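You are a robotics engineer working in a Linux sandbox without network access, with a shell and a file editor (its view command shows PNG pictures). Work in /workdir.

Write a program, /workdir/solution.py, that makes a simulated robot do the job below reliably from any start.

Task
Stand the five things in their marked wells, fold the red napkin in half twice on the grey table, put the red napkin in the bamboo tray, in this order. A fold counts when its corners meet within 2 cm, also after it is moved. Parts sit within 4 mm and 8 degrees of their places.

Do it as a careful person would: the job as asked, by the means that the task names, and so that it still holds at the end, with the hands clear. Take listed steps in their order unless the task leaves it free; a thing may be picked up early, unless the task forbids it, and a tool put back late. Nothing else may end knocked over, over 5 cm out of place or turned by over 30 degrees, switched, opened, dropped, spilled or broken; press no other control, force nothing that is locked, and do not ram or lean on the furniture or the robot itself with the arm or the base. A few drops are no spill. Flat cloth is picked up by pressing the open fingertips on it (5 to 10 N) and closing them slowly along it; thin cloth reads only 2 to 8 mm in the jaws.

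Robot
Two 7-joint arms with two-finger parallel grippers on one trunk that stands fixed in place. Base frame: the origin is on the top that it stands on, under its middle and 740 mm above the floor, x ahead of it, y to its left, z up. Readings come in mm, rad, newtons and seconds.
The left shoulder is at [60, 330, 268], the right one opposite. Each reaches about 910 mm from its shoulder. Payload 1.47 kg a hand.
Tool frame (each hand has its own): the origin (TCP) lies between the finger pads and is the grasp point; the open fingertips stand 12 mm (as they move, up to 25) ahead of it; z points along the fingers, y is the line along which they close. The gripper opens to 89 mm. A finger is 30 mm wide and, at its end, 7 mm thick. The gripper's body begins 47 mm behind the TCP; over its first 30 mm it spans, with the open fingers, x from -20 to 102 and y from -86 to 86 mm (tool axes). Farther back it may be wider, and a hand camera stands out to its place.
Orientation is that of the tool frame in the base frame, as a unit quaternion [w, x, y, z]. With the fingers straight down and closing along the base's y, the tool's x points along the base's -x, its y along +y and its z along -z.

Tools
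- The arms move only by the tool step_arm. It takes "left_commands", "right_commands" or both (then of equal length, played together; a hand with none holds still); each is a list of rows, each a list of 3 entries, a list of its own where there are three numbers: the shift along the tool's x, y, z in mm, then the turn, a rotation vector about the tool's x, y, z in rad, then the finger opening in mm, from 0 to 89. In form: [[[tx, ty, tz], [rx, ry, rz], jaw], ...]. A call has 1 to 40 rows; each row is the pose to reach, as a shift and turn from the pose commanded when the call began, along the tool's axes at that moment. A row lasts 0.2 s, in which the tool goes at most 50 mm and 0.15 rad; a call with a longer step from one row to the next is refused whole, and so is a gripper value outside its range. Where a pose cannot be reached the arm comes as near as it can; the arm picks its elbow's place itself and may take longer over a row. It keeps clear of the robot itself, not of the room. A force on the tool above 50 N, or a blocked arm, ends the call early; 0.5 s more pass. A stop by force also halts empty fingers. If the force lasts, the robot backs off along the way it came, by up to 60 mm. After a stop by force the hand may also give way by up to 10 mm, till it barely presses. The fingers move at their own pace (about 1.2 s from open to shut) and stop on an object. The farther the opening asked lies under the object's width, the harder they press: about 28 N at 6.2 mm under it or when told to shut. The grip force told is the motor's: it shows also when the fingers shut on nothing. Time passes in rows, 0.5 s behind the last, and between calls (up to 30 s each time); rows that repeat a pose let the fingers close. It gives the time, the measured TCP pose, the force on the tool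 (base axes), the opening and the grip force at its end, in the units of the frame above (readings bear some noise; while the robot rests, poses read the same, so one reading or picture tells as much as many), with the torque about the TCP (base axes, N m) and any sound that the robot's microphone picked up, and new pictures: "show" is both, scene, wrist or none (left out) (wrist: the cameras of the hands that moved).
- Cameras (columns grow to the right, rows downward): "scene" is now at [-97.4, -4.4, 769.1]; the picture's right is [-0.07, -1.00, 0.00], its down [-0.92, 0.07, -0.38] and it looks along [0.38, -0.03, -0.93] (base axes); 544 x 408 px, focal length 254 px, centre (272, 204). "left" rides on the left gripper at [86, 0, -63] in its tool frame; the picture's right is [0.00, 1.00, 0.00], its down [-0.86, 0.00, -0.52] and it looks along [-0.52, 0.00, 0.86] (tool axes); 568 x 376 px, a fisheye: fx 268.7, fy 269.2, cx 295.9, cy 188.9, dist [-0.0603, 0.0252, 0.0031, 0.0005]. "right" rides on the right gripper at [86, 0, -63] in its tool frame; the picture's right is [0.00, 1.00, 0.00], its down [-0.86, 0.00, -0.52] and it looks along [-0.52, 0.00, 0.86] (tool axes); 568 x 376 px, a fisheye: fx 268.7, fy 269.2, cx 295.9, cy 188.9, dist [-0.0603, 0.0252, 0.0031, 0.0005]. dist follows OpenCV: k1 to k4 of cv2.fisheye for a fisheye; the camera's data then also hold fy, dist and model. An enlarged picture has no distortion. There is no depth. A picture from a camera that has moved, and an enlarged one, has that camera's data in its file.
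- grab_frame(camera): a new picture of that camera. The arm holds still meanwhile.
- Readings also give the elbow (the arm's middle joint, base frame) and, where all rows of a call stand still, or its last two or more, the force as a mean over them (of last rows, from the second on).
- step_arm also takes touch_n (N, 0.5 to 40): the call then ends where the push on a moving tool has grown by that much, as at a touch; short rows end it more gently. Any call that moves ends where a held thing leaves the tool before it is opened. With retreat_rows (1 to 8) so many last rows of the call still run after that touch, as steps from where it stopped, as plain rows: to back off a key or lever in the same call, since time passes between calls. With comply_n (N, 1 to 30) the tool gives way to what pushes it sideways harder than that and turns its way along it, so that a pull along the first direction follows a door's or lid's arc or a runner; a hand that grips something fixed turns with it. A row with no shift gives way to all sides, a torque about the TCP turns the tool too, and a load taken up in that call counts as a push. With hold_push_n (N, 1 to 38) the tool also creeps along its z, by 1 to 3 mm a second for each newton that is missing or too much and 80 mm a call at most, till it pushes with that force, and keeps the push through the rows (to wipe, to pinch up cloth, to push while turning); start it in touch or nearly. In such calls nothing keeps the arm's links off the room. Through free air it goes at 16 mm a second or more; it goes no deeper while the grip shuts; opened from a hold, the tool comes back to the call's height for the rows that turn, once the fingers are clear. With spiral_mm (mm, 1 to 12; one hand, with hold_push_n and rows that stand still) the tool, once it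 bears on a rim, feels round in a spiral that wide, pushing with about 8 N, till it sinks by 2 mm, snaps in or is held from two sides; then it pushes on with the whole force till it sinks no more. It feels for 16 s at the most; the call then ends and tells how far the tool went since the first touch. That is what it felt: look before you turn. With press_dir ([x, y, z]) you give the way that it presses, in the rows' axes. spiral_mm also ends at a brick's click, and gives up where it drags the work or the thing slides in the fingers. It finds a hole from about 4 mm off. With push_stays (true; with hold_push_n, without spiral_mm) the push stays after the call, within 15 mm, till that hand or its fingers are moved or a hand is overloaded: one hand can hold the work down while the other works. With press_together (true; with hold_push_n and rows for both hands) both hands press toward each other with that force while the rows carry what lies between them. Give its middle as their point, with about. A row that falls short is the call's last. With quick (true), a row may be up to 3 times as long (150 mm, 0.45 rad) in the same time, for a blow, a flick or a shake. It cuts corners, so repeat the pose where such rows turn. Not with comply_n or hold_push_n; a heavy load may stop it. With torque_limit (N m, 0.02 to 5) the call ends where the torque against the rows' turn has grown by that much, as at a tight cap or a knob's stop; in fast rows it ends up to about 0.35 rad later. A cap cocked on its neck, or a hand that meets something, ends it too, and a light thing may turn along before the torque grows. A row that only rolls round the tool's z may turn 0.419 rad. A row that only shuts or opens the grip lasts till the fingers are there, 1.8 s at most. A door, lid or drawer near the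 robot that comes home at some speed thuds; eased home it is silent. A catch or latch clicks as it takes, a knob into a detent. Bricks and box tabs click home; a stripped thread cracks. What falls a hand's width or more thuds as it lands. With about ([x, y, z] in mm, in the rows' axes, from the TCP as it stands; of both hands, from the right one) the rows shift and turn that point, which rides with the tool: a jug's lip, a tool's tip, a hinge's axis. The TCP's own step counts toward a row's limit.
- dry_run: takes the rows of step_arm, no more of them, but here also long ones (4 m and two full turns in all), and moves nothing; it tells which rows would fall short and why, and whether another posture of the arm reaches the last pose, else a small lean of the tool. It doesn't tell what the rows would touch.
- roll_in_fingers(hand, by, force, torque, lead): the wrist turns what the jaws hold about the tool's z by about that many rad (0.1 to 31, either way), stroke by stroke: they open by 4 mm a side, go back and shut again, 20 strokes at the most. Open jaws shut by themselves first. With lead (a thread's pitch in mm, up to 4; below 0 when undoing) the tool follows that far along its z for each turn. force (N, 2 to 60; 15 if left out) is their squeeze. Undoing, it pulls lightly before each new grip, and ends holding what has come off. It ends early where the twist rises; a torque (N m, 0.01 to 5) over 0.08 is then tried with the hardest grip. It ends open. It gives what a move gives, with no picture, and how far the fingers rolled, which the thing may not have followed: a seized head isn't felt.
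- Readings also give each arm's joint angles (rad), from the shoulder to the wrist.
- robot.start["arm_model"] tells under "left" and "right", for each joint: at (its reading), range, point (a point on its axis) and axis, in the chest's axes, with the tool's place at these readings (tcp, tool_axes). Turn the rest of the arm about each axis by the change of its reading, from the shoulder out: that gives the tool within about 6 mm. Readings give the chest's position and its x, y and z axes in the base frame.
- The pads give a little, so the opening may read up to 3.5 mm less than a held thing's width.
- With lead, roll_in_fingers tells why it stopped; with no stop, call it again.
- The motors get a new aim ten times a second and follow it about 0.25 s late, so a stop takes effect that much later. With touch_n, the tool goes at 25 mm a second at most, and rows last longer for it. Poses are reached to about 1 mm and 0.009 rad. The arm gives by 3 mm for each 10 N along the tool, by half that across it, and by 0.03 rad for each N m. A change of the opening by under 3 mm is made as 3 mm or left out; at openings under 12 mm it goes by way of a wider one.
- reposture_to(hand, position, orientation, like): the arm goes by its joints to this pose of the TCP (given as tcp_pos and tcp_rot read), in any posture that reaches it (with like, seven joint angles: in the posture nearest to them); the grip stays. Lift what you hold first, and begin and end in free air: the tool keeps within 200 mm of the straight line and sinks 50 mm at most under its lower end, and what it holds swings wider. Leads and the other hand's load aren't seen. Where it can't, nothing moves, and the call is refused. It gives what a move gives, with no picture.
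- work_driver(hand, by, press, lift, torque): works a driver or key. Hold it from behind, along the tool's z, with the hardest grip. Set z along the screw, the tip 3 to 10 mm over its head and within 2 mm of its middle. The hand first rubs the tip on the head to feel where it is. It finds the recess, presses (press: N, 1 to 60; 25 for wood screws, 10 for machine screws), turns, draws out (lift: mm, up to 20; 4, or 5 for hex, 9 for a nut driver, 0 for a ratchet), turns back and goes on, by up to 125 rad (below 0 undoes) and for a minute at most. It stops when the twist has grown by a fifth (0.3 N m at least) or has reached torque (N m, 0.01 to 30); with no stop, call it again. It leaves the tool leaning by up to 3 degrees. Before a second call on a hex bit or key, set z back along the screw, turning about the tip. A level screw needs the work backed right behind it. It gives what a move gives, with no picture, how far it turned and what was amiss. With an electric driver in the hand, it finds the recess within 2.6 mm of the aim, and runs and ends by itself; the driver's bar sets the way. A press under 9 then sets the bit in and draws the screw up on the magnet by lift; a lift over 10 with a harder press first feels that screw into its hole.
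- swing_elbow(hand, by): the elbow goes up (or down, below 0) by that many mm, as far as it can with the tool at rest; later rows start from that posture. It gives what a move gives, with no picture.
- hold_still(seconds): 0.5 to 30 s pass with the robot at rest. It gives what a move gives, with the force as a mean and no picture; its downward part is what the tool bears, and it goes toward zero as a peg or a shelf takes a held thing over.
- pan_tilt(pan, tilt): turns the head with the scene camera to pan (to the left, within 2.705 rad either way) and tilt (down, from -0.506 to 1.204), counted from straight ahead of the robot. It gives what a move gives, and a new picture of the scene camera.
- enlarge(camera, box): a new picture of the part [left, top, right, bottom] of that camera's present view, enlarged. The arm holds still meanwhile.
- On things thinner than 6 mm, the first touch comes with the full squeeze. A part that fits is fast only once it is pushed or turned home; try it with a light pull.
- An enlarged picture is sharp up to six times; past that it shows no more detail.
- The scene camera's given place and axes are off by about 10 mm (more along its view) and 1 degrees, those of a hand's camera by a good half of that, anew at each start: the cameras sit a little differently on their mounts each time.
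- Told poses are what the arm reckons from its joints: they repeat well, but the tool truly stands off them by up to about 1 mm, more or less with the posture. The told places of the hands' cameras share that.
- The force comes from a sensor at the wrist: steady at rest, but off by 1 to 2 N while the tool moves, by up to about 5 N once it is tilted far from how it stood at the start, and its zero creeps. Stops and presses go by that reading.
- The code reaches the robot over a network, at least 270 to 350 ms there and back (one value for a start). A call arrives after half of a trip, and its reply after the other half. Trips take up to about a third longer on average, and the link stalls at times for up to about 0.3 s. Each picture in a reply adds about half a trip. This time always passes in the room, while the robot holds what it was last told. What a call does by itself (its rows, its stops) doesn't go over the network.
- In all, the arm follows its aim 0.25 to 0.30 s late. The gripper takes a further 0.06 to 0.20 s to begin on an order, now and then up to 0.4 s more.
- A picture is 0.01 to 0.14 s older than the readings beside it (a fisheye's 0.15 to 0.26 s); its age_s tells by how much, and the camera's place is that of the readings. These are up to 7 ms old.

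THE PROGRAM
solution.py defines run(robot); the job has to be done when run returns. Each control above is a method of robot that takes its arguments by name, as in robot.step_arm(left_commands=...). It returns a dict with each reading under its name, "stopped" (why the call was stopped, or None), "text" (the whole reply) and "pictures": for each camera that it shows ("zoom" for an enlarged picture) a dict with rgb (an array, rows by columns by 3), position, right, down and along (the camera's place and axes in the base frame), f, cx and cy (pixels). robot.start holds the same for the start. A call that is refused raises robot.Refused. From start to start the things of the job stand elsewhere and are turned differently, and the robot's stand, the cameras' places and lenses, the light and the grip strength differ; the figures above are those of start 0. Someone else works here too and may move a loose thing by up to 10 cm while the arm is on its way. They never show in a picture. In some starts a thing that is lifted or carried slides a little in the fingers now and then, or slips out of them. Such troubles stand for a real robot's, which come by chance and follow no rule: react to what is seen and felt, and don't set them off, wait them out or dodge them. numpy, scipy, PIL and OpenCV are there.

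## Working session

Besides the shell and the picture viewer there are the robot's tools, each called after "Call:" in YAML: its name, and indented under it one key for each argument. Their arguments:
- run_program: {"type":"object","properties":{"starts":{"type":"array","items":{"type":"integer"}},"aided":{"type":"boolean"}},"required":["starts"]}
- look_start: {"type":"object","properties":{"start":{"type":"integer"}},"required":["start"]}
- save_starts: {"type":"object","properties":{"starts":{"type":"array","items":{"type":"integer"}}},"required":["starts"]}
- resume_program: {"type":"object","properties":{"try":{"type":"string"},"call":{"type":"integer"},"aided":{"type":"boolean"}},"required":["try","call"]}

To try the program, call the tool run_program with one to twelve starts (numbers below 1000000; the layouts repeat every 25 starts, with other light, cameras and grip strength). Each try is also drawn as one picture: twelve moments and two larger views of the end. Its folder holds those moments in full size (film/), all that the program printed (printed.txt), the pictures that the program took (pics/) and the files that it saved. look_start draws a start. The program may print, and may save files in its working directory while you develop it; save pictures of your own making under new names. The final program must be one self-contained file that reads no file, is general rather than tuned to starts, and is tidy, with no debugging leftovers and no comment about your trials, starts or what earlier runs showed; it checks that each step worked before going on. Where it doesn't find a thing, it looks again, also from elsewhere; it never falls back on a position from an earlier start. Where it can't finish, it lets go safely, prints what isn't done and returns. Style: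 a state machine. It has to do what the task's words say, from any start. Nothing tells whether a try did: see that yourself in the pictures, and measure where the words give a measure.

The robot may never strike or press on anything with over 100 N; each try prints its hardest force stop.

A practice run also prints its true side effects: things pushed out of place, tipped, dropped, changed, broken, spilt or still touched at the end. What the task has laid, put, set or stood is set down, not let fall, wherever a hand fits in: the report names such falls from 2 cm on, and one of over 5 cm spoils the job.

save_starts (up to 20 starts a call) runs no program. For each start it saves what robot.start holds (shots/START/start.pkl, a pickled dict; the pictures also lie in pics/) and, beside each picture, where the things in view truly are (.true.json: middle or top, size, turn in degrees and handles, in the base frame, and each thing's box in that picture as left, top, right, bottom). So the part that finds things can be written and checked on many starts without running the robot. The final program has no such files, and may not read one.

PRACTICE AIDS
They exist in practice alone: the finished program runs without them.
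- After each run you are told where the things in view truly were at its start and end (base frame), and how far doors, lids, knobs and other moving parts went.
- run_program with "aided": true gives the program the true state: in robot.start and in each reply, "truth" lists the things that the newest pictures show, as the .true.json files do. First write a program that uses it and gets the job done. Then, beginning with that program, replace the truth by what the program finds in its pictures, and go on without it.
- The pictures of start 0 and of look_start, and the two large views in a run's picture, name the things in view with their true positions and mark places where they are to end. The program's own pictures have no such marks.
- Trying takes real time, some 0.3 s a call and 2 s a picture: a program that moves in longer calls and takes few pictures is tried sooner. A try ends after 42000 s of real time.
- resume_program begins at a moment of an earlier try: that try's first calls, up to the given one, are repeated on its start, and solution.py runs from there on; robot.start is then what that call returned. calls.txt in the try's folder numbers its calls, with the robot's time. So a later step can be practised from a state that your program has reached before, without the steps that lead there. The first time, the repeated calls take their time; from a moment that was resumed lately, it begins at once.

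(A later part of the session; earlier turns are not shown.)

```bash
cd /workdir && cat src/d_cloth.py
```

```text
# ---------------------------------------------------------------- the napkin

CLOTH_PLAN = Plan((20, -520), (560, 480), 1.0)
OUTLINE_STEP = 2.0
SIDE = 332.0            # of the open napkin
LAYER = 1.0             # what the jaws read for each layer of it


def redness_of(view):
    """Above zero where a pixel has the napkin's colour; yellow and brown stay below."""
    shades = shades_of(view)
    return shades[..., 1] + np.minimum(shades[..., 2], 0.1)


def evenly(loop, step):
    """A closed line, drawn anew with points about step apart."""
    loop = np.vstack([loop, loop[:1]])
    run = np.r_[0, np.cumsum(length(np.diff(loop, axis=0)))]
    stops = np.linspace(0, run[-1], int(run[-1] / step), endpoint=False)
    return np.stack([np.interp(stops, run, loop[:, k]) for k in (0, 1)], -1)


def area_of(loop):
    """The area within a closed line; below zero if it runs clockwise."""
    return cv2.contourArea(np.asarray(loop, np.float32), True)


def red_patches(view, z):
    """1 for each cell of the plan that shows the napkin's colour at that height."""
    red = CLOTH_PLAN.draw(view, redness_of(view) * view.open_part(), z)
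    level = np.clip(0.45 * cv2.dilate(red, np.ones((7, 7))), 0.17, 0.6)
    return cv2.morphologyEx((red > level).astype(np.uint8), cv2.MORPH_CLOSE, np.ones((3, 3)))


def has_moved(view, outline, height):
    """Whether the napkin, at most that high, shows well beyond the outline that it had."""
    outside = np.ones(CLOTH_PLAN.places.shape[:2], np.uint8)
    cv2.fillPoly(outside, [CLOTH_PLAN.pixel_of(outline).round().astype(np.int32)], 0)
    distance, places = cv2.distanceTransform(outside, cv2.DIST_L2, 3), CLOTH_PLAN.places
    rays = [places + (view.place[:2] - places) * z / view.place[2] for z in np.linspace(0, height, 4)]
    beyond = np.min([cv2.remap(distance, CLOTH_PLAN.pixel_of(ray).astype(np.float32), None, 1) for ray in rays], 0)
    return np.sum(red_patches(view, 0.0) & (beyond > 8) & (beyond < 60)) > 600


def napkin_outline(view, z=1.0):
    """The outline of the largest red patch at that height, anticlockwise, or None."""
    loops = cv2.findContours(red_patches(view, z), cv2.RETR_EXTERNAL, cv2.CHAIN_APPROX_NONE)[0]
    loop = max(loops, key=cv2.contourArea, default=None)
    if loop is None or cv2.contourArea(loop) < 8000:
        return None
    loop = evenly(CLOTH_PLAN.place_of(loop[:, 0]), OUTLINE_STEP)
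    return loop if area_of(loop) > 0 else loop[::-1]


def fit_line(points):
    """A point on the best line, its direction from the first point on, and the points' scatter."""
    middle = points.mean(0)
    way = np.linalg.svd(points - middle, full_matrices=False)[2][0]
    way = way * np.sign(way @ (points[-1] - points[0]))
    return middle, way, float(np.std((points - middle) @ [-way[1], way[0]]))


def crossing(one, other):
    """Where two lines meet, each given as a point and a direction."""
    along = np.linalg.lstsq(np.array([one[1], -other[1]]).T, other[0] - one[0], rcond=None)[0]
    return one[0] + along[0] * one[1]


def distances(points, loop):
    return length(points[:, None] - loop).min(1)


@dataclass
class Tip:
    """A place where the outline juts out. trust is 1 for a flat, square corner of the cloth."""
    place: np.ndarray
    edges: dict     # the ways in which the outline runs on (1) and back (-1) from it
    trust: float
    index: int      # in the outline


def tips_of(outline, others):
    """The outline's tips. The outlines from other views part from it where the cloth is raised."""
    before, after = outline - np.roll(outline, 10, 0), np.roll(outline, -10, 0) - outline
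    bend = wrap(np.arctan2(after[:, 1], after[:, 0]) - np.arctan2(before[:, 1], before[:, 0]))
    tips = []
    while len(tips) < 8 and bend.max() > 0.3:
        best = bend.argmax()
        near = np.roll(outline, 20 - best, 0)[:41]
        bend[np.arange(best - 20, best + 21) % len(bend)] = 0
        arrival, departure = fit_line(near[:17]), fit_line(near[-17:])
        skew = wrap(angle_of(departure[1]) - angle_of(arrival[1])) - PI / 2
        bluntness = distances(crossing(arrival, departure)[None], near)[0]
        parallax = np.mean([distances(near[10:31], other).mean() for other in others])
        doubts = np.array([skew / 0.3, bluntness / 5, max(arrival[2], departure[2]) / 1.2, parallax / 2])
        place = crossing(arrival, departure) if bluntness < 6 else near[20]
        edges = {1: angle_of(departure[1]), -1: angle_of(-arrival[1])}
        tips.append(Tip(place, edges, 1 / (1 + doubts @ doubts / 2), best))
    return tips


def stretch(outline, first, second):
    """The part of the outline from one tip on to another."""
    return np.roll(outline, -first.index, 0)[:(second.index - first.index) % len(outline)]


def likely_edges(outline, tips):
    """Pairs of tips, in their order on the outline; those most like the ends of one edge come first."""
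    def likeness(pair):
        run = len(stretch(outline, *pair)) * OUTLINE_STEP
        return np.sqrt(pair[0].trust * pair[1].trust) * (0.05 + 1 / (1 + ((run - SIDE) / 30) ** 2))

    pairs = [pair for pair in permutations(tips, 2) if 170 < length(pair[0].place - pair[1].place) < SIDE + 15]
    return sorted(pairs, key=likeness, reverse=True)


def smooth_sides(outline, tips):
    """Pairs of tips between which a whole side of the napkin lies straight, with the next sides
    running off square. Each comes with how far the outline strays from that."""
    sides = []
    for first, second in permutations(tips, 2):
        run = second.place - first.place
        if abs(length(run) - SIDE) < 16 and len(stretch(outline, first, second)) * OUTLINE_STEP < 1.2 * SIDE:
            inward = turned(run, PI / 2) / 4
            bends = (first.place + inward, first.place, second.place, second.place + inward)
            stray = distances(np.vstack([np.linspace(a, b, 12) for a, b in zip(bends, bends[1:])]), outline).max()
            sides.append((stray + abs(length(run) - SIDE) / 2, first, second))
    return [side for side in sides if side[0] < 24]


def square_of(outline):
    """The four corners, anticlockwise, of the four-sided figure that best fits the outline,
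    and how far the outline strays from it."""
    box = cv2.boxPoints(cv2.minAreaRect(outline.astype(np.float32))).astype(float)
    corners = box if area_of(box) > 0 else box[::-1]
    for _ in range(2):
        ends = [length(outline - corner).argmin() for corner in corners]
        sides = [np.roll(outline, -a, 0)[:(b - a) % len(outline)] for a, b in zip(ends, np.roll(ends, -1))]
        if min(len(side) for side in sides) < 25:
            return corners, np.inf
        lines = [fit_line(side[3:-3]) for side in sides]
        corners = np.array([crossing(lines[i - 1], lines[i]) for i in range(4)])
    frame = evenly(corners, OUTLINE_STEP)
    return corners, max(distances(outline, frame).max(), distances(frame, outline).max())


def lies_open(outline, slack=0.0):
    """Whether the outline is the whole napkin's, with no corner turned in."""
    corners, stray = square_of(outline)
    sides = length(corners - np.roll(corners, 1, 0))
    return stray < 11 + slack and distances(corners, outline).max() < 7 + slack and np.abs(sides - SIDE).max() < 12 + slack


def middle_lines(outline, tips):
    """The ends of the lines that halve the napkin, measured off from sides that lie smooth; the surest first."""
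    half, found = int(SIDE / 2 / OUTLINE_STEP), []
    for _, first, second in smooth_sides(outline, tips):
        sides = (np.roll(outline[::-1], first.index, 0)[:half + 15], np.roll(outline, -second.index, 0)[:half + 15])
        lines = [fit_line(points[3:-3]) for points in (stretch(outline, first, second), *sides)]
        flaws = np.array([(length(second.place - first.place) - SIDE) / 12,
                          *[line[2] / 3 for line in lines], *[lines[0][1] @ line[1] / 0.12 for line in lines[1:]],
                          *[0.25 / tip.trust for tip in (first, second)]])
        ends = [side[np.abs(length(side - tip.place) - SIDE / 2).argmin()]
                for side, tip in zip(sides, (first, second))]
        if np.abs(flaws).max() < 1:
            found.append((flaws @ flaws, np.array(ends)))
    return [ends for _, ends in sorted(found, key=lambda entry: entry[0])]


def folded_corners(outline, folds):
    """The outline's corners if it has the shape that so many folds give, or None.

    The first two are the right and the left end of the short side that lies farthest ahead.
    A front side that droops over the table's edge is put where it would lie if it were level.
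    """
    corners, stray = square_of(outline)
    sides = length(corners - np.roll(corners, -1, 0))
    if stray > 12 or np.abs(np.sort(sides) - np.array([1, 1, 3 - folds, 3 - folds]) * SIDE / 2 - 2).max() > 14:
        return None
    corners = np.roll(corners, -max(range(4), key=lambda i: (corners[i] + corners[i - 3])[0] * (sides[i] < 250)), 0)
    runs = corners[:2] - corners[:1:-1]
    corners[:2] += runs * np.maximum((SIDE / folds + 1) / length(runs) - 1, 0)[:, None]
    return corners


def edges_at(outline, corner):
    """The x and the y at which the outline's two edges run close by a corner."""
    near, far = np.abs(outline - corner).T, np.abs(outline - corner).T[::-1]
    parts = [line[mask] for line, mask in zip(outline.T, (near < 22) & (far > near + 6) & (far < 45))]
    if min(len(part) for part in parts) < 4:
        raise Trouble("the napkin's corner is not where it was seen")
    return np.array([np.median(part) for part in parts])
```

```bash
cd /workdir && cat src/e_hands.py
```

```text
# ---------------------------------------------------------------- handling cloth

PINCH_OPENING = 44.0
PINCH_FORCE = 6.0
CORNER_INSET = 34.0     # of a pinch, along the edge that it closes along
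NEAREST = 138.0         # that the two hands come to each other
STRIP_X = 308.0         # the middle of the strip along y on which the napkin is laid
ASIDE = pose_of((400, -480), 300, PI)  # where the right hand waits
SETTLED = "held thing"  # is in the reason for a stop also when cloth only settles in the fingers
SHOULDERS = {"left": (60, 330, 268), "right": (60, -330, 268)}

# A stage is a dict with a pose for each hand that takes part in a move.


def goals_of(*stages):
    return {hand: [stage[hand] for stage in stages] for hand in stages[0]}


def middle_of(stage):
    return np.mean([pose[:2] for pose in stage.values()], axis=0)


def span_of(stage):
    """From the right hand to the left one; zero if only one takes part."""
    poses = list(stage.values())
    return poses[0][:2] - poses[-1][:2]


def lifted(stage, by):
    return {hand: raised(pose, by) for hand, pose in stage.items()}


def widened(stage, apart):
    """The stage with the hands that far apart."""
    middle, scale = middle_of(stage), apart / max(length(span_of(stage)), 1.0)
    return {hand: shifted(pose, (pose[:2] - middle) * (scale - 1)) for hand, pose in stage.items()}


def stage_of(rig, hands):
    return {hand: rig.pose(hand) for hand in hands}


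def tip_pose(xy, z, heading, swing=(0.0, 0.0), opening=0.0):
    """The pose that has the fingertips' middle at a place. swing is the way they lean, and how far."""
    pose = pose_of(xy, z, heading, *turned(swing, -heading))
    pose[:3] -= finger_length(opening) * axes_of(pose)[:, 2]
    return pose


def eased_pose(hand, xy, z, heading, swing=(0.0, 0.0), reach=615):
    """The same for shut fingers; near to or far from its shoulder the hand leans to ease the reach."""
    wrist = np.r_[xy - 270 * np.sin(swing), z + 270 * np.cos(length(swing))] - SHOULDERS[hand]
    excess = max(0.0, length(wrist) - reach) + min(0.0, length(wrist[:2]) - min(222 + z / 2, 310))
    return tip_pose(xy, z, heading, swing + excess / 250 * unit(angle_of(wrist)))


def level_pose(hand, xy, z, heading):
    """The same, but the hand only pitches, so that both fingertips can bear on the table."""
    swings = np.outer(sorted(np.linspace(-0.52, 0.52, 53), key=abs), unit(heading))
    swing = swings[np.minimum(length(xy - 270 * np.sin(swings) - SHOULDERS[hand][:2]), 232).argmax()]
    return tip_pose(xy, z + 15 * length(swing), heading, swing)


def over_cloth(xy, heading):
    return tip_pose(xy, 10.0, heading)


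def below(stage):
    """The hands upright over the cloth, with their fingertips where the stage has them."""
    return {hand: over_cloth((pose[:3] + FINGERTIP * axes_of(pose)[:, 2])[:2], pose[3])
            for hand, pose in stage.items()}


def aloft(stage, z, swing=(0.0, 0.0)):
    return {hand: eased_pose(hand, pose[:2], z, pose[3], swing) for hand, pose in stage.items()}


def bearing(stage, z=10.0):
    return {hand: level_pose(hand, pose[:2], z, pose[3]) for hand, pose in stage.items()}


def holds_cloth(rig, hand):
    return rig.jaw[hand] == 0 and 0.5 < rig.gap(hand) < 16


def carry_cloth(rig, stages, stride):
    """Takes held cloth through the stages; one on the way that an arm cannot quite reach is passed by."""
    for _ in range(len(stages) + 1):
        stopped = rig.play(rig.lines(goals_of(*stages), stride))
        if stopped and SETTLED not in stopped or not all(holds_cloth(rig, hand) for hand in stages[0]):
            raise Trouble(stopped or "a hand does not hold the napkin")
        misses = [max(length(rig.measured(hand)[0] - pose[:3]) for hand, pose in stage.items()) for stage in stages]
        if misses[-1] < (3 if stopped else 20):
            return
        stages = stages[np.argmin(misses) + 1:] or stages[-1:]
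    raise Trouble("a hand fell short with the napkin")


def lift_off(rig, hands, aside=(0, 0)):
    poses = {hand: shifted(rig.pose(hand), aside) for hand in hands}
    stages = [lifted(poses, 12), aloft(below(poses), 75), aloft(below(poses), 150)]
    if rig.play(rig.lines(goals_of(*stages), 35)):
        rig.move(goals_of(*stages[1:]), 35)


def take_up_position(rig, stages, opening):
    """Brings the hands to the first stage. Returns whether the robot can go on through the others."""
    try:
        rig.park_left()
        rig.travel("right", stages[0].get("right", ASIDE), opening)
        if "left" in stages[0]:
            rig.travel("left", stages[0]["left"], opening)
    except Trouble:
        return False
    return rig.reaches(goals_of(*stages))


# ---- pinching it up from the table

@dataclass
class Course:
    """How hanging cloth is laid out: the hands go from start along way, sinking, and it trails them."""
    start: np.ndarray
    way: float
    profile: tuple      # how far along, and how high, the fingertips are at each stage
    heading: float      # of the hands, or the opposite of it
    lean: float = 0.0   # of the fingers toward the trailing cloth, at the end
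    drift: float = 0.0  # of the start along x, for each mm that the hands are apart


def along_the_table(end, way, drop, heading, **others):
    """For cloth that hangs drop below the fingertips. Its lower edge is dragged, so as not to curl under."""
    profile = ((0, drop + 25), (20, drop), (70, drop - 28), (drop + 25, 34), (drop + 45, 15))
    return Course(end - (drop + 45) * unit(way), way, profile, heading, **others)


def over_the_edge(front, y):
    """Toward the robot from beyond the table, whose edge strokes out what is turned under."""
    profile = ((0, SIDE), (0, 140), (55, 125), (150, 60), (SIDE + 12, 28), (SIDE + 37, 15))
    return Course(np.array([front + 45, y]), PI, profile, 0.0)


@dataclass
class Handling:
    """A plan for pinching the cloth, lifting it and laying it out anew."""
    pinches: dict
    course: Course
    apart: float = 0.0  # the hands, when they have pinched
    widest: float = 0.0  # and at the most, when they have pulled the cloth taut

    def swung(self, share, apart):
        """The hands on their way from the pinches (share 0) round to the course's start (share 1)."""
        course, stage, turn = self.course, widened(self.pinches, apart), 0.0
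        middle, start = middle_of(stage), course.start + (course.drift * apart, 0)
        if len(stage) == 2:
            turn = (course.way + PI / 4) % PI - PI / 4 - wrap(angle_of(span_of(stage)) - PI / 2)
        return {hand: over_cloth(middle + share * (start - middle) + turned(pose[:2] - middle, share * turn),
                                 pose[3] + share * (turn + wrap(2 * (course.heading - pose[3] - turn)) / 2))
                for hand, pose in stage.items()}

    def lifting(self):
        return [aloft(self.swung(share, self.apart - 4), 20 + rise * (self.course.profile[0][1] - 20))
                for share, rise in ((0, 0.2), (0, 0.5), (0.08, 0.8), (0.3, 1), (0.65, 1), (1, 1))]

    def laying(self, apart):
        course, hanging = self.course, self.swung(1, apart)
        way, run = unit(course.way), course.profile[-1][0]
        return [aloft({hand: shifted(pose, ahead * way) for hand, pose in hanging.items()},
                      z, -course.lean * ahead / run * way) for ahead, z in course.profile]

    def stages(self):
        return [aloft(self.pinches, 150), bearing(self.pinches), bearing(widened(self.pinches, self.apart)),
                *self.lifting(), *self.laying(self.widest)]

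    def turned_hands(self):
        """The same plan for each way round that the hands can be."""
        for turns in product((0, PI), repeat=len(self.pinches)):
            yield replace(self, pinches={hand: pose + [0, 0, 0, turn, 0, 0]
                                         for (hand, pose), turn in zip(self.pinches.items(), turns)})


def roomiest(rig, plans, obstacles):
    """Those ways to carry out the plans that the arms can follow, the roomiest first."""
    plans = [way for plan in plans for way in plan.turned_hands()]
    rooms = [rig.room_along(goals_of(*plan.stages()), obstacles) for plan in plans]
    return [plans[i] for i in np.argsort(rooms)[::-1] if rooms[i] > 9]


def edge_pinch(place, along, side):
    """A pinch that closes along an edge, which has the cloth to its left (side 1) or right (-1)."""
    inward = along + side * PI / 2
    return over_cloth(place + 14 * unit(inward), inward)


def corner_pinch(tip, side):
    """A pinch at a tip, on the edge that leaves it (side 1) or comes to it (-1)."""
    return edge_pinch(tip.place + CORNER_INSET * unit(tip.edges[side]), tip.edges[side], side)


def spreadings(one, other, widest, front, limit):
    """Plans for laying the cloth out, same face up and short of y = limit, by two pinches in their
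    order on the outline: over the table's edge, and either way along the table."""
    drop, apart = SIDE - 30, max(length(one[:2] - other[:2]) - PINCH_OPENING, NEAREST)
    courses = [over_the_edge(front, limit - SIDE / 2),
               *[along_the_table(np.array([front - 74, y]), way, drop, PI / 2, drift=-0.5)
                 for y, way in ((limit - drop - 43, -PI / 2), (limit - 25, PI / 2))]]
    return [Handling(dict(zip(HANDS, order)), course, apart, max(widest, apart))
            for order, course in zip(((one, other), (one, other), (other, one)), courses)]


def side_spreadings(first, second, front, limit):
    """By the two corners of a side that lies smooth."""
    one, other = corner_pinch(first, 1), corner_pinch(second, -1)
    return spreadings(one, other, length(one[:2] - other[:2]) - PINCH_OPENING + 25, front, limit)


def rough_spreadings(outline, first, second, inset, front, limit):
    """By the edge between two tips. Only the surer corner is pinched itself, for a tip that is a fold
    would keep its crease; the other hand stays inset from its tip."""
    edge, steps = stretch(outline, first, second), int(inset / OUTLINE_STEP)
    pinches, run = [], len(edge) * OUTLINE_STEP - PINCH_OPENING
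    for tip, other, side in ((first, second, 1), (second, first, -1)):
        if tip.trust > other.trust:
            pinches.append(corner_pinch(tip, side))
            run -= CORNER_INSET
        else:
            place, way, _ = fit_line(edge[::side][steps - 10:steps + 11])
            pinches.append(edge_pinch(place, angle_of(way), side))
            run -= inset
    roomy = length(pinches[0][:2] - pinches[1][:2]) > NEAREST and run > NEAREST
    return spreadings(*pinches, min(run + 50, SIDE - 80), front, limit)[1:] if roomy else []


def draggings(pinch, limit):
    """By one hand; a corner comes to lie at the trailing end."""
    course = along_the_table(np.array([STRIP_X, limit - 25]), PI / 2, SIDE + 40, PI / 2)
    return [Handling({hand: pinch}, course) for hand in HANDS]


def halvings(ends, y):
    """Plans for lifting the cloth by the line between two places on its edges, so that it hangs
    doubled, and for laying it down with the fold at y."""
    along = angle_of(ends[1] - ends[0])
    poses = [over_cloth(end + side * 16 * unit(along), along) for end, side in zip(ends, (1, -1))]
    apart = length(poses[0][:2] - poses[1][:2])
    course = along_the_table(np.array([STRIP_X, y + PINCH_OPENING / 2]), -PI / 2, (SIDE - PINCH_OPENING) / 2,
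                             0.0, lean=0.5)
    return [Handling(dict(zip(HANDS, order)), course, apart, apart - 4) for order in (poses, poses[::-1])]


def work_on_cloth(rig, start, end, openings, force):
    """Goes from one stage to the other, and from one opening to the other, with the fingertips pressed down.

    Returns why it stopped, or None.
    """
    farthest = max(length(end[hand][:2] - start[hand][:2]) for hand in start)
    shares = np.r_[np.zeros(8), np.linspace(0, 1, int(max(np.ptp(openings) / 4, farthest / 6)) + 2)[1:], 1]
    jaws = openings[0] + shares * (openings[1] - openings[0])
    stages = [{hand: raised(pose + share * (end[hand] - pose), finger_length(jaw) - finger_length(jaws[0]))
               for hand, pose in start.items()} for share, jaw in zip(shares, jaws)]
    return rig.play(goals_of(*stages), dict.fromkeys(start, jaws), hold_push_n=force)


def take_hold(rig, plan):
    """Shuts the fingertips along the cloth, which raises a ridge; a hand that gets none tries again."""
    pinches, drawn = bearing(plan.pinches), bearing(widened(plan.pinches, plan.apart))
    for opening in PINCH_OPENING + np.array([0, 6, 14]):
        rig.move(goals_of(lifted(pinches, 25), pinches), 35, opening)
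        if work_on_cloth(rig, pinches, drawn, (opening, 0), PINCH_FORCE):
            rig.set_jaws(pinches, 0)
        rig.play(goals_of(lifted(stage_of(rig, pinches), 14)))
        pinches = {hand: pose for hand, pose in pinches.items() if not 1.35 < rig.gap(hand) < 16}
        if not pinches:
            return
        rig.set_jaws(pinches, opening)
    raise Trouble("the napkin does not come up in the fingers")


def smooth_out(rig, hands):
    """Undoes the pinches. The hands come down inward, so that the loose ends trail outward; then the
    fingers open pressed on the cloth, and the outer ones draw the ridges out."""
    stage, opening = below(stage_of(rig, hands)), PINCH_OPENING + 12
    apart = length(span_of(stage))
    start = bearing(widened(stage, apart - 14), 4)
    rig.play(rig.lines(goals_of(bearing(stage, 14), start), 6))
    work_on_cloth(rig, start, bearing(widened(stage, apart + opening + 3), 4), (0, opening), 4)


# ---- taking it by its faces where it juts over the table's front edge

OVERHANGS = {1: 23.0, 2: 27.0}  # after so many folds
EDGE_OPENING = 84.0
SCOOP_LEAN = 0.68
SCOOP_HEIGHT = 9.0
OUTWARD = {"left": PI / 2, "right": -PI / 2}    # headings that keep the cameras apart


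def side_places(side, inward=0.0):
    """For each hand, a place by one end of a side of the folded cloth, which runs from right to left."""
    along = angle_of(side[1] - side[0])
    return {hand: side.mean(0) + out * unit(along) + inward * unit(along + PI / 2)
            for hand, out in zip(HANDS, (66.5, -66.5))}


def leaning_stage(places, z, lean, opening=0.0):
    """The hands side by side, leaning toward -x, each with its lower fingertip at its place."""
    stage = {}
    for hand, place in places.items():
        inward = np.array([-np.sign(lean), 0.0, 0.0]) * opening / 2
        pose = eased_pose(hand, place + inward[:2], z, OUTWARD[hand], np.array([-lean, 0.0]), 640)
        _, across, ahead = axes_of(pose).T
        pose[:3] += (FINGERTIP - finger_length(opening)) * ahead + across * (across @ inward) - inward
        stage[hand] = pose
    return stage


def moved(places, x, y=0.0):
    return {hand: place + (x, y) for hand, place in places.items()}


def between(places, others, share):
    return {hand: place + share * (others[hand] - place) for hand, place in places.items()}


def pressing_stage(side):
    """The hands over the cloth by the two ends of a side, where they can slide it."""
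    turn = angle_of(side[1] - side[0]) - PI / 2
    return {hand: raised(over_cloth(place, OUTWARD[hand] + turn), 6) for hand, place in side_places(side, 50).items()}


def scooping(places):
    """Stages that bring a finger of each hand down past the jutting cloth, in under it, and up to the
    places; the last three brush the cloth upward, so that it comes to lie along the pads."""
    return [leaning_stage(moved(places, out), z, lean, EDGE_OPENING) for out, z, lean in (
        (38, 130, 0.35), (38, -17, 0.35), (2, -44, SCOOP_LEAN), (8, -10, SCOOP_LEAN), (0, SCOOP_HEIGHT, SCOOP_LEAN))]


def scoop_up(rig, places):
    """Lifts the jutting cloth on one finger of each hand, and shuts the other on it."""
    stages, jaws = scooping(places), np.r_[np.linspace(EDGE_OPENING, 0, 13)[1:], 0, 0]
    rig.move(goals_of(*stages[1:3]), 22)
    rig.move(goals_of(*stages[3:]), 8)
    stages = [leaning_stage(places, SCOOP_HEIGHT, SCOOP_LEAN, jaw) for jaw in jaws]
    if rig.play(goals_of(*stages), dict.fromkeys(places, jaws)):
        rig.move(goals_of(stages[-1]), 5)


def turning_over(start, end):
    """Stages that carry the held end in an arc over the rest of the cloth; the third is the highest."""
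    return [leaning_stage(between(start, end, share), z, lean) for share, z, lean in (
        (0.07, 48, 0.4), (0.22, 95, 0.3), (0.45, 120, 0.15), (0.7, 104, 0), (0.9, 58, -0.15), (1, 16, -0.2))]


def stowing(start, end):
    """Stages that lift the folded cloth clear, take it over the tray and draw it out on its floor."""
    hang = SIDE / 2 - OVERHANGS[2]
    over = moved(end, -hang - 20)
    return [leaning_stage(places, z, 0.4) for places, z in (
        (moved(start, -12), 50), (moved(start, -45), 125), (moved(start, -85), hang + 50),
        (between(moved(start, -85), over, 0.5), hang + 55), (over, hang + 45), (moved(over, 3), hang + 12),
        (moved(over, 50), hang - 22), (moved(end, -30), 50), (end, TRAY_FLOOR + 15))]


def let_go(rig, places, z, lean):
    """Draws the lower finger out from under the cloth's end, which settles, and lifts the hands."""
    shares, back = np.linspace(0, 1, 7)[1:], 30 * np.sign(lean)
    stages = [leaning_stage(moved(places, share * back), z, lean, 28 * share) for share in shares]
    rig.play(goals_of(*stages), dict.fromkeys(places, 28 * shares))
    rig.move(goals_of(leaning_stage(moved(places, 1.15 * back), z + 20, lean, 28),
                      leaning_stage(moved(places, back), 75, lean, 28),
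                      leaning_stage(moved(places, 40 if lean < 0 else 0), HOVER, 0.2, 28)), 25)
```

```bash
cd /workdir && sed -n 1,300p src/f_job.py
```

```text
# ---------------------------------------------------------------- the job

# Poses of the right hand from which its camera looks.
LOOKOUTS = (pose_of((323, -200), 315, PI, 0.3), pose_of((452, -80), 322, PI, 0.41),
            pose_of((323, 100), 315, PI, 0.3))
OVERVIEWS = (pose_of((510, -330), 250, 2.85, 0.92), pose_of((440, -540), 260, 2.05, 0.92),
             pose_of((450, -100), 260, -2.1, 0.92))
WELL_VIEWS = (((-50, -20), 130, -0.3, 0.0), ((-90, -60), 140, 1.7, 0.6), ((-10, -40), 170, 2.97, 0.54))

WELL_ORDER = (3, 4, 2, 1, 0)    # in which the fingers have room beside the filled wells
MOST_TROUBLES = 14
MOST_HANDLINGS = 8
MOST_SPREADS = 18
MOST_SCOOPS = 3


class Job:
    """The state machine: each state is a method that returns the next one."""

    def __init__(self, robot):
        self.rig = Rig(robot)
        self.troubles = 0
        self.handlings = 0              # of fallen things
        self.tray = None                # x, y, turn
        self.wells = {}                 # label: number of its well
        self.waiting = list(KINDS)      # the things that are not in their wells yet
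        self.places = {}                # kind: where it stands on the table
        self.in_doubt = False           # whether a thing may have fallen
        self.fallen = None              # kind, place, turn
        self.cloth = None               # places that the napkin covers meanwhile
        self.held = None                # the thing in the right hand
        self.grip = None                # the pose in which it was gripped
        self.upright = None             # its axis, in the tool frame
        self.front = None               # the x of the table's front edge
        self.areas = []                 # that the napkin covered before each spreading
        self.folds = 0
        self.slides = 0
        self.scoops = 0                 # that were let go again
        self.outline = None
        self.tips = []
        self.corners = None             # of the folded napkin
        self.stowed = False

    def run(self):
        state = self.locate_tray
        while state:
            try:
                state = state()
            except (Trouble, self.rig.robot.Refused) as trouble:
                print("Trouble:", trouble)
                self.troubles += 1
                state = self.recover if self.troubles <= MOST_TROUBLES + 2 else None
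        self.report()

    def report(self):
        undone = [f"the {kind.name} is not in its well" for kind in self.waiting]
        undone += ["the napkin is not folded twice"] * (self.folds < 2)
        undone += ["the napkin is not in the tray"] * (not self.stowed)
        print("Not done: " + "; ".join(undone) + "." if undone else "The job is done.")

    # ---- after trouble

    def recover(self):
        """Sets down what the hands hold, lifts them clear, and starts over from looking."""
        rig = self.rig
        if self.held and self.still_held():
            self.put_back()
        self.held, self.in_doubt = None, True
        if any(holds_cloth(rig, hand) for hand in HANDS):
            self.lay_down()
        for hand in HANDS:
            if rig.gap(hand) < 80:
                rig.set_jaws([hand], min(89.0, max(30.0, rig.gap(hand) + 14)))
        rig.play(rig.lines({hand: [hovering(rig.pose(hand))] for hand in HANDS}, 25))
        return self.locate_tray if self.troubles < MOST_TROUBLES else None

    def still_held(self):
        return abs(self.rig.gap("right") - 2 * self.held.radius + 1) < 4.5

    def put_back(self):
        """Stands the held thing where it was taken from."""
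        rig, pose = self.rig, self.rig.pose("right")
        way = carry_poses(self.held, self.grip, self.well_of(self.held), pose[3])
        lifted = raised(pose, max(0.0, way[0][2] - pose[2]))
        by_the_middle = [way[1]] if pose[1] > way[1][1] else []
        rig.move({"right": [lifted, *by_the_middle, way[0], raised(self.grip, 30)]}, 30)
        rig.feel({"right": [raised(self.grip, -8)]}, 3, 3)

    def lay_down(self):
        """Lowers cloth that still hangs in the fingers onto the free part of the table."""
        rig = self.rig
        stage = stage_of(rig, [hand for hand in HANDS if holds_cloth(rig, hand)])
        for hand in set(HANDS) - set(stage):
            rig.play(rig.lines({hand: [raised(rig.pose(hand), 60)]}))
            rig.park_left() if hand == "left" else rig.travel(hand, ASIDE)
        shift = (STRIP_X, self.free_limit() - 170) - middle_of(stage)
        high = {hand: eased_pose(hand, pose[:2], max(pose[2], 330), pose[3]) for hand, pose in stage.items()}
        over, low = [{hand: eased_pose(hand, pose[:2] + shift + (0, on), z, pose[3]) for hand, pose in stage.items()}
                     for on, z in ((-60, 330), (90, 80))]
        rig.play(rig.lines(goals_of(high, over, low), 35))
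        rig.feel(goals_of(lifted(stage_of(rig, stage), -62)), 5, 5)

    # ---- the tray

    def sight_tray(self):
        """Finds the tray roughly; a closer measure of it is kept unless it has moved."""
        self.rig.park_left()
        for pose in (*LOOKOUTS[::-1], *OVERVIEWS):
            self.rig.travel("right", pose, 89)
            tray = find_tray(self.rig.look("right"))
            if tray is not None:
                if self.tray is None or length((tray - self.tray) * (1, 1, 150)) > 14:
                    self.tray = tray
                return
        raise Trouble("the tray does not show")

    def locate_tray(self):
        self.sight_tray()
        return self.measure_wells if self.waiting else self.feel_table_edge

    def measure_wells(self):
        """Sees the empty wells from three sides, which also tells how the hand's camera sits."""
        rig, sightings, fix = self.rig, [], self.rig.fix["right"]
        empty = [self.wells[kind.label] for kind in self.waiting] if self.wells else list(range(5))
        for offset, z, heading, pitch in WELL_VIEWS:
            pose = pose_of(on_tray(self.tray, offset), z, heading + self.tray[2], pitch)
            rig.travel("right", hovering(pose) if len(empty) < 5 else pose, 89)
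            wells, reach = on_tray(self.tray, WELLS), 14 if sightings or self.wells else 35
            around = corners_of(wells.min(0) - reach - 25, wells.max(0) + reach + 25)
            view = rig.look("right", at_height(around, WELL_TOP))
            found = find_wells(view, self.tray, empty, reach)
            if len(found) >= (1 if self.wells else 3):
                sightings.append((view, list(found), view.project(at_height(list(found.values()), WELL_TOP))))
                self.tray, rig.fix["right"], miss = calibrate(sightings, self.tray, fix, bool(self.wells))
                if miss > 3:
                    rig.fix["right"] = fix
                    raise Trouble("the wells do not lie in their row")
        if len(sightings) < (1 if self.wells else 3):
            raise Trouble("the wells do not show")
        self.wells = self.wells or read_labels(view, self.tray)
        self.waiting.sort(key=lambda kind: WELL_ORDER.index(self.wells[kind.label]))
        return self.survey_things

    def well_of(self, kind):
        return on_tray(self.tray, WELLS[self.wells[kind.label]])

    # ---- the five things

    def survey_things(self):
        """Finds the things that are still to be placed. In doubt it looks farther, and for fallen ones too."""
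        views, plan = [], Plan((40, -560), (540, self.tray[1] + 125 if self.in_doubt else 60), 2.0)
        free = np.all([length(plan.places - post) > radius for post, radius in (
            ((0, 0), 120), *[(arm.foot, 75) for arm in self.rig.arms.values()],
            *[(self.well_of(kind), 38) for kind in KINDS if kind not in self.waiting])], axis=0)
        for pose in OVERVIEWS + LOOKOUTS * self.in_doubt:
            self.rig.travel("right", pose, 89)
            views.append(self.rig.look("right"))
        self.places = find_things(views, self.waiting, plan, free)
        missing = [kind for kind in self.waiting if kind not in self.places]
        if not self.in_doubt:
            self.in_doubt = bool(missing)
            return self.survey_things if missing else self.pick
        lying = {kind: find_fallen(views, kind, plan, free, np.radians(np.arange(0, 180, 12)))
                 for kind in missing or self.waiting[:1]}
        kind = max(lying, key=lambda kind: lying[kind][0])
        if lying[kind][0] > LEAST_LYING_SCORE + 0.04 * (not missing):
            self.places.pop(kind, None)
            self.fallen, self.cloth = (kind, *lying[kind][1:]), CLOTH_PLAN.places[red_patches(views[-2], 10.0) > 0]
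            return self.stand_up
        if not self.places:
            raise Trouble(f"the {kind.name} does not show")
        return self.pick

    def floor_at(self, place):
        if beyond_tray(self.tray, place) > 0:
            return 0.0
        return TRAY_FLOOR if turned(place - self.tray[:2], -self.tray[2])[0] > TRAY_OPEN[0, 0] else WELL_TOP

    def obstacles(self):
        """The things that stand on the table or in their wells, as (kind, place, floor)."""
        return ([(kind, place, 0.0) for kind, place in self.places.items()]
                + [(kind, self.well_of(kind), TRAY_FLOOR) for kind in KINDS if kind not in self.waiting])

    def has_room(self, kind, pose):
        """Whether the right hand can come down to the pose, open for the kind."""
        arm = self.rig.arms["right"]
        return (clearance(pose, kind.opening, self.obstacles()) > 4 and arm.foot_room(pose, kind.opening) > FOOT_ROOM
                and all(arm.posture(stop) is not None for stop in (pose, hovering(pose))))

    def free_spots(self, kind):
        """Places on the bare table, each with a heading for the hand, the roomiest first."""
        rated = []
        for spot in Plan((280, -380), (441, -219), 40.0).places.reshape(-1, 2):
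            room = min([length(self.cloth - spot).min(initial=200) - 30]
                       + [length(place - spot) - other.radius - 40 for other, place, _ in self.obstacles()])
            for heading in np.arange(12) * PI / 6:
                hand = clearance(stood_up(kind, spot, heading), 89, self.obstacles())
                rated.append((min(room, hand, 45) - 0.05 * length(spot - (360, -300)), spot, heading))
        return [(spot, heading) for _, spot, heading in sorted(rated, key=lambda entry: -entry[0])]

    def grip_for_fallen(self):
        """Looks at the fallen thing's ends. Returns a grip, and whether that is the one to stand it up by."""
        rig, (kind, place, turn) = self.rig, self.fallen
        floor, ways = self.floor_at(place), []
        for pitch, heading in product((FALLEN_PITCH, 0.1, 0.5), (turn, turn + PI)):
            grip = fallen_grip(kind, place, floor, heading, pitch)
            if not self.has_room(kind, grip) or ways and pitch != FALLEN_PITCH:
                continue
            rig.travel("right", hovering(grip), kind.opening)
            rig.move({"right": [raised(grip, 85)]})
            view = rig.look("right")
            rig.move({"right": [hovering(grip)]})
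            score, seen, heading = find_fallen([view], kind, Plan(place - 70, place + 71, 2.0), 1.0,
                                               heading + np.radians(np.arange(-20, 21, 5)), floor)
            along, across = turned(seen - place, -heading)
            if score < LEAST_LYING_SCORE / 2 or abs(along) > 22 or abs(across) > 15:
                raise Trouble(f"the fallen {kind.name} is not where it was seen")
            seen = seen - 0.7 * along * unit(heading)
            marks = end_marks(view, kind, seen, floor, heading) if pitch == FALLEN_PITCH else 0.0
            ways.append((marks, fallen_grip(kind, seen, floor, heading, pitch)))
        if not ways:
            raise Trouble(f"there is no way to grip the fallen {kind.name}")
        marks, grip = max(ways, key=lambda way: way[0])
        return grip, len(ways) == 2 or marks > LEAST_MARKS

    def way_to_free_spot(self, kind, grip, standing):
        """Poses that take a fallen thing to where it stands, or lies with both its ends in reach."""
        rig = self.rig
        for spot, heading in self.free_spots(kind):
            heading = grip[3] + wrap(heading - grip[3])
            goal = stood_up(kind, spot, heading) if standing else fallen_grip(kind, spot, 0.0, heading, grip[4])
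            later = [] if standing else [fallen_grip(kind, spot, 0.0, heading + turn) for turn in (0, PI)]
            way = [hovering(grip), hovering(goal), raised(goal, 16)]
            if all(self.has_room(kind, pose) for pose in (goal, *later)) and rig.can_follow("right", way):
                return way
        raise Trouble(f"there is no room for the fallen {kind.name}")

    def stand_up(self):
        """Stands the fallen thing on a free spot; if its top is out of reach, first lays it there."""
        rig, kind = self.rig, self.fallen[0]
        grip, standing = self.grip_for_fallen()
        rig.travel("right", hovering(grip), kind.opening)
        if not rig.can_follow("right", [grip]):
            rig.repose("right", rig.arms["right"].posture(hovering(grip)))
        way = self.way_to_free_spot(kind, grip, standing)
        rig.move({"right": [raised(grip, 30)]}, 25)
        rig.feel({"right": [grip]}, 4, 4)
        rig.set_jaws(["right"], 2 * kind.radius - 8)
        self.held, self.grip = kind, rig.pose("right")
        if not self.still_held():
            raise Trouble(f"the {kind.name} is not in the fingers")
        rig.move({"right": way}, 30)
        rig.feel({"right": [raised(way[-1], -32)]}, 3, 3)
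        rig.set_jaws(["right"], kind.opening)
        self.held, back = None, approach_pose(rig.pose("right"))
        rig.move({"right": [back, hovering(back)]}, 25)
        self.handlings += 1
        return self.survey_things if self.handlings < MOST_HANDLINGS else None

    def approach(self):
        """Brings the open hand near a thing that it can grip. Returns its kind, hold and heading."""
        rig, placing = self.rig, PLACING_HEADING + self.tray[2]
        for kind, place in self.places.items():
            others = [entry for entry in self.obstacles() if entry[0] is not kind]
            ways = ways_to_grip(rig.arms["right"], kind, place, others, self.well_of(kind), placing)
            for hold, heading in islice(ways, 12):
                grip = grip_pose(hold, place, self.floor_at(place), heading)
                try:
                    rig.travel("right", approach_pose(grip), kind.opening)
                except Trouble:
                    continue
                carry = carry_poses(hold, grip, self.well_of(kind), placing)
                if rig.reaches({"right": [raised(grip, 40), grip, *carry[:2]]}):
                    return kind, hold, heading
        raise Trouble("there is no way to grip a thing")

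    def pick(self):
        rig = self.rig
        kind, hold, heading = self.approach()
        floor = self.floor_at(self.places[kind])
        place = trace_top(rig.look("right"), kind, self.places[kind], floor, 10.0)
        if place is None:
            raise Trouble(f"the {kind.name} is not where it was seen")
        self.grip = grip_pose(hold, place, floor, heading)
        rig.move({"right": [raised(self.grip, 60), self.grip]}, 22)
        rig.set_jaws(["right"], 2 * kind.radius - 8)
        self.held, self.upright = hold, rig.measured("right")[1].T @ UP
        if not self.still_held():
            raise Trouble(f"the {kind.name} is not in the fingers")
        return self.carry

    def carry(self):
        way = carry_poses(self.held, self.grip, self.well_of(self.held), PLACING_HEADING + self.tray[2])
        self.rig.move({"right": way}, 35)
        if not self.still_held():
            raise Trouble(f"the {self.held.name} has left the fingers")
        return self.place
```

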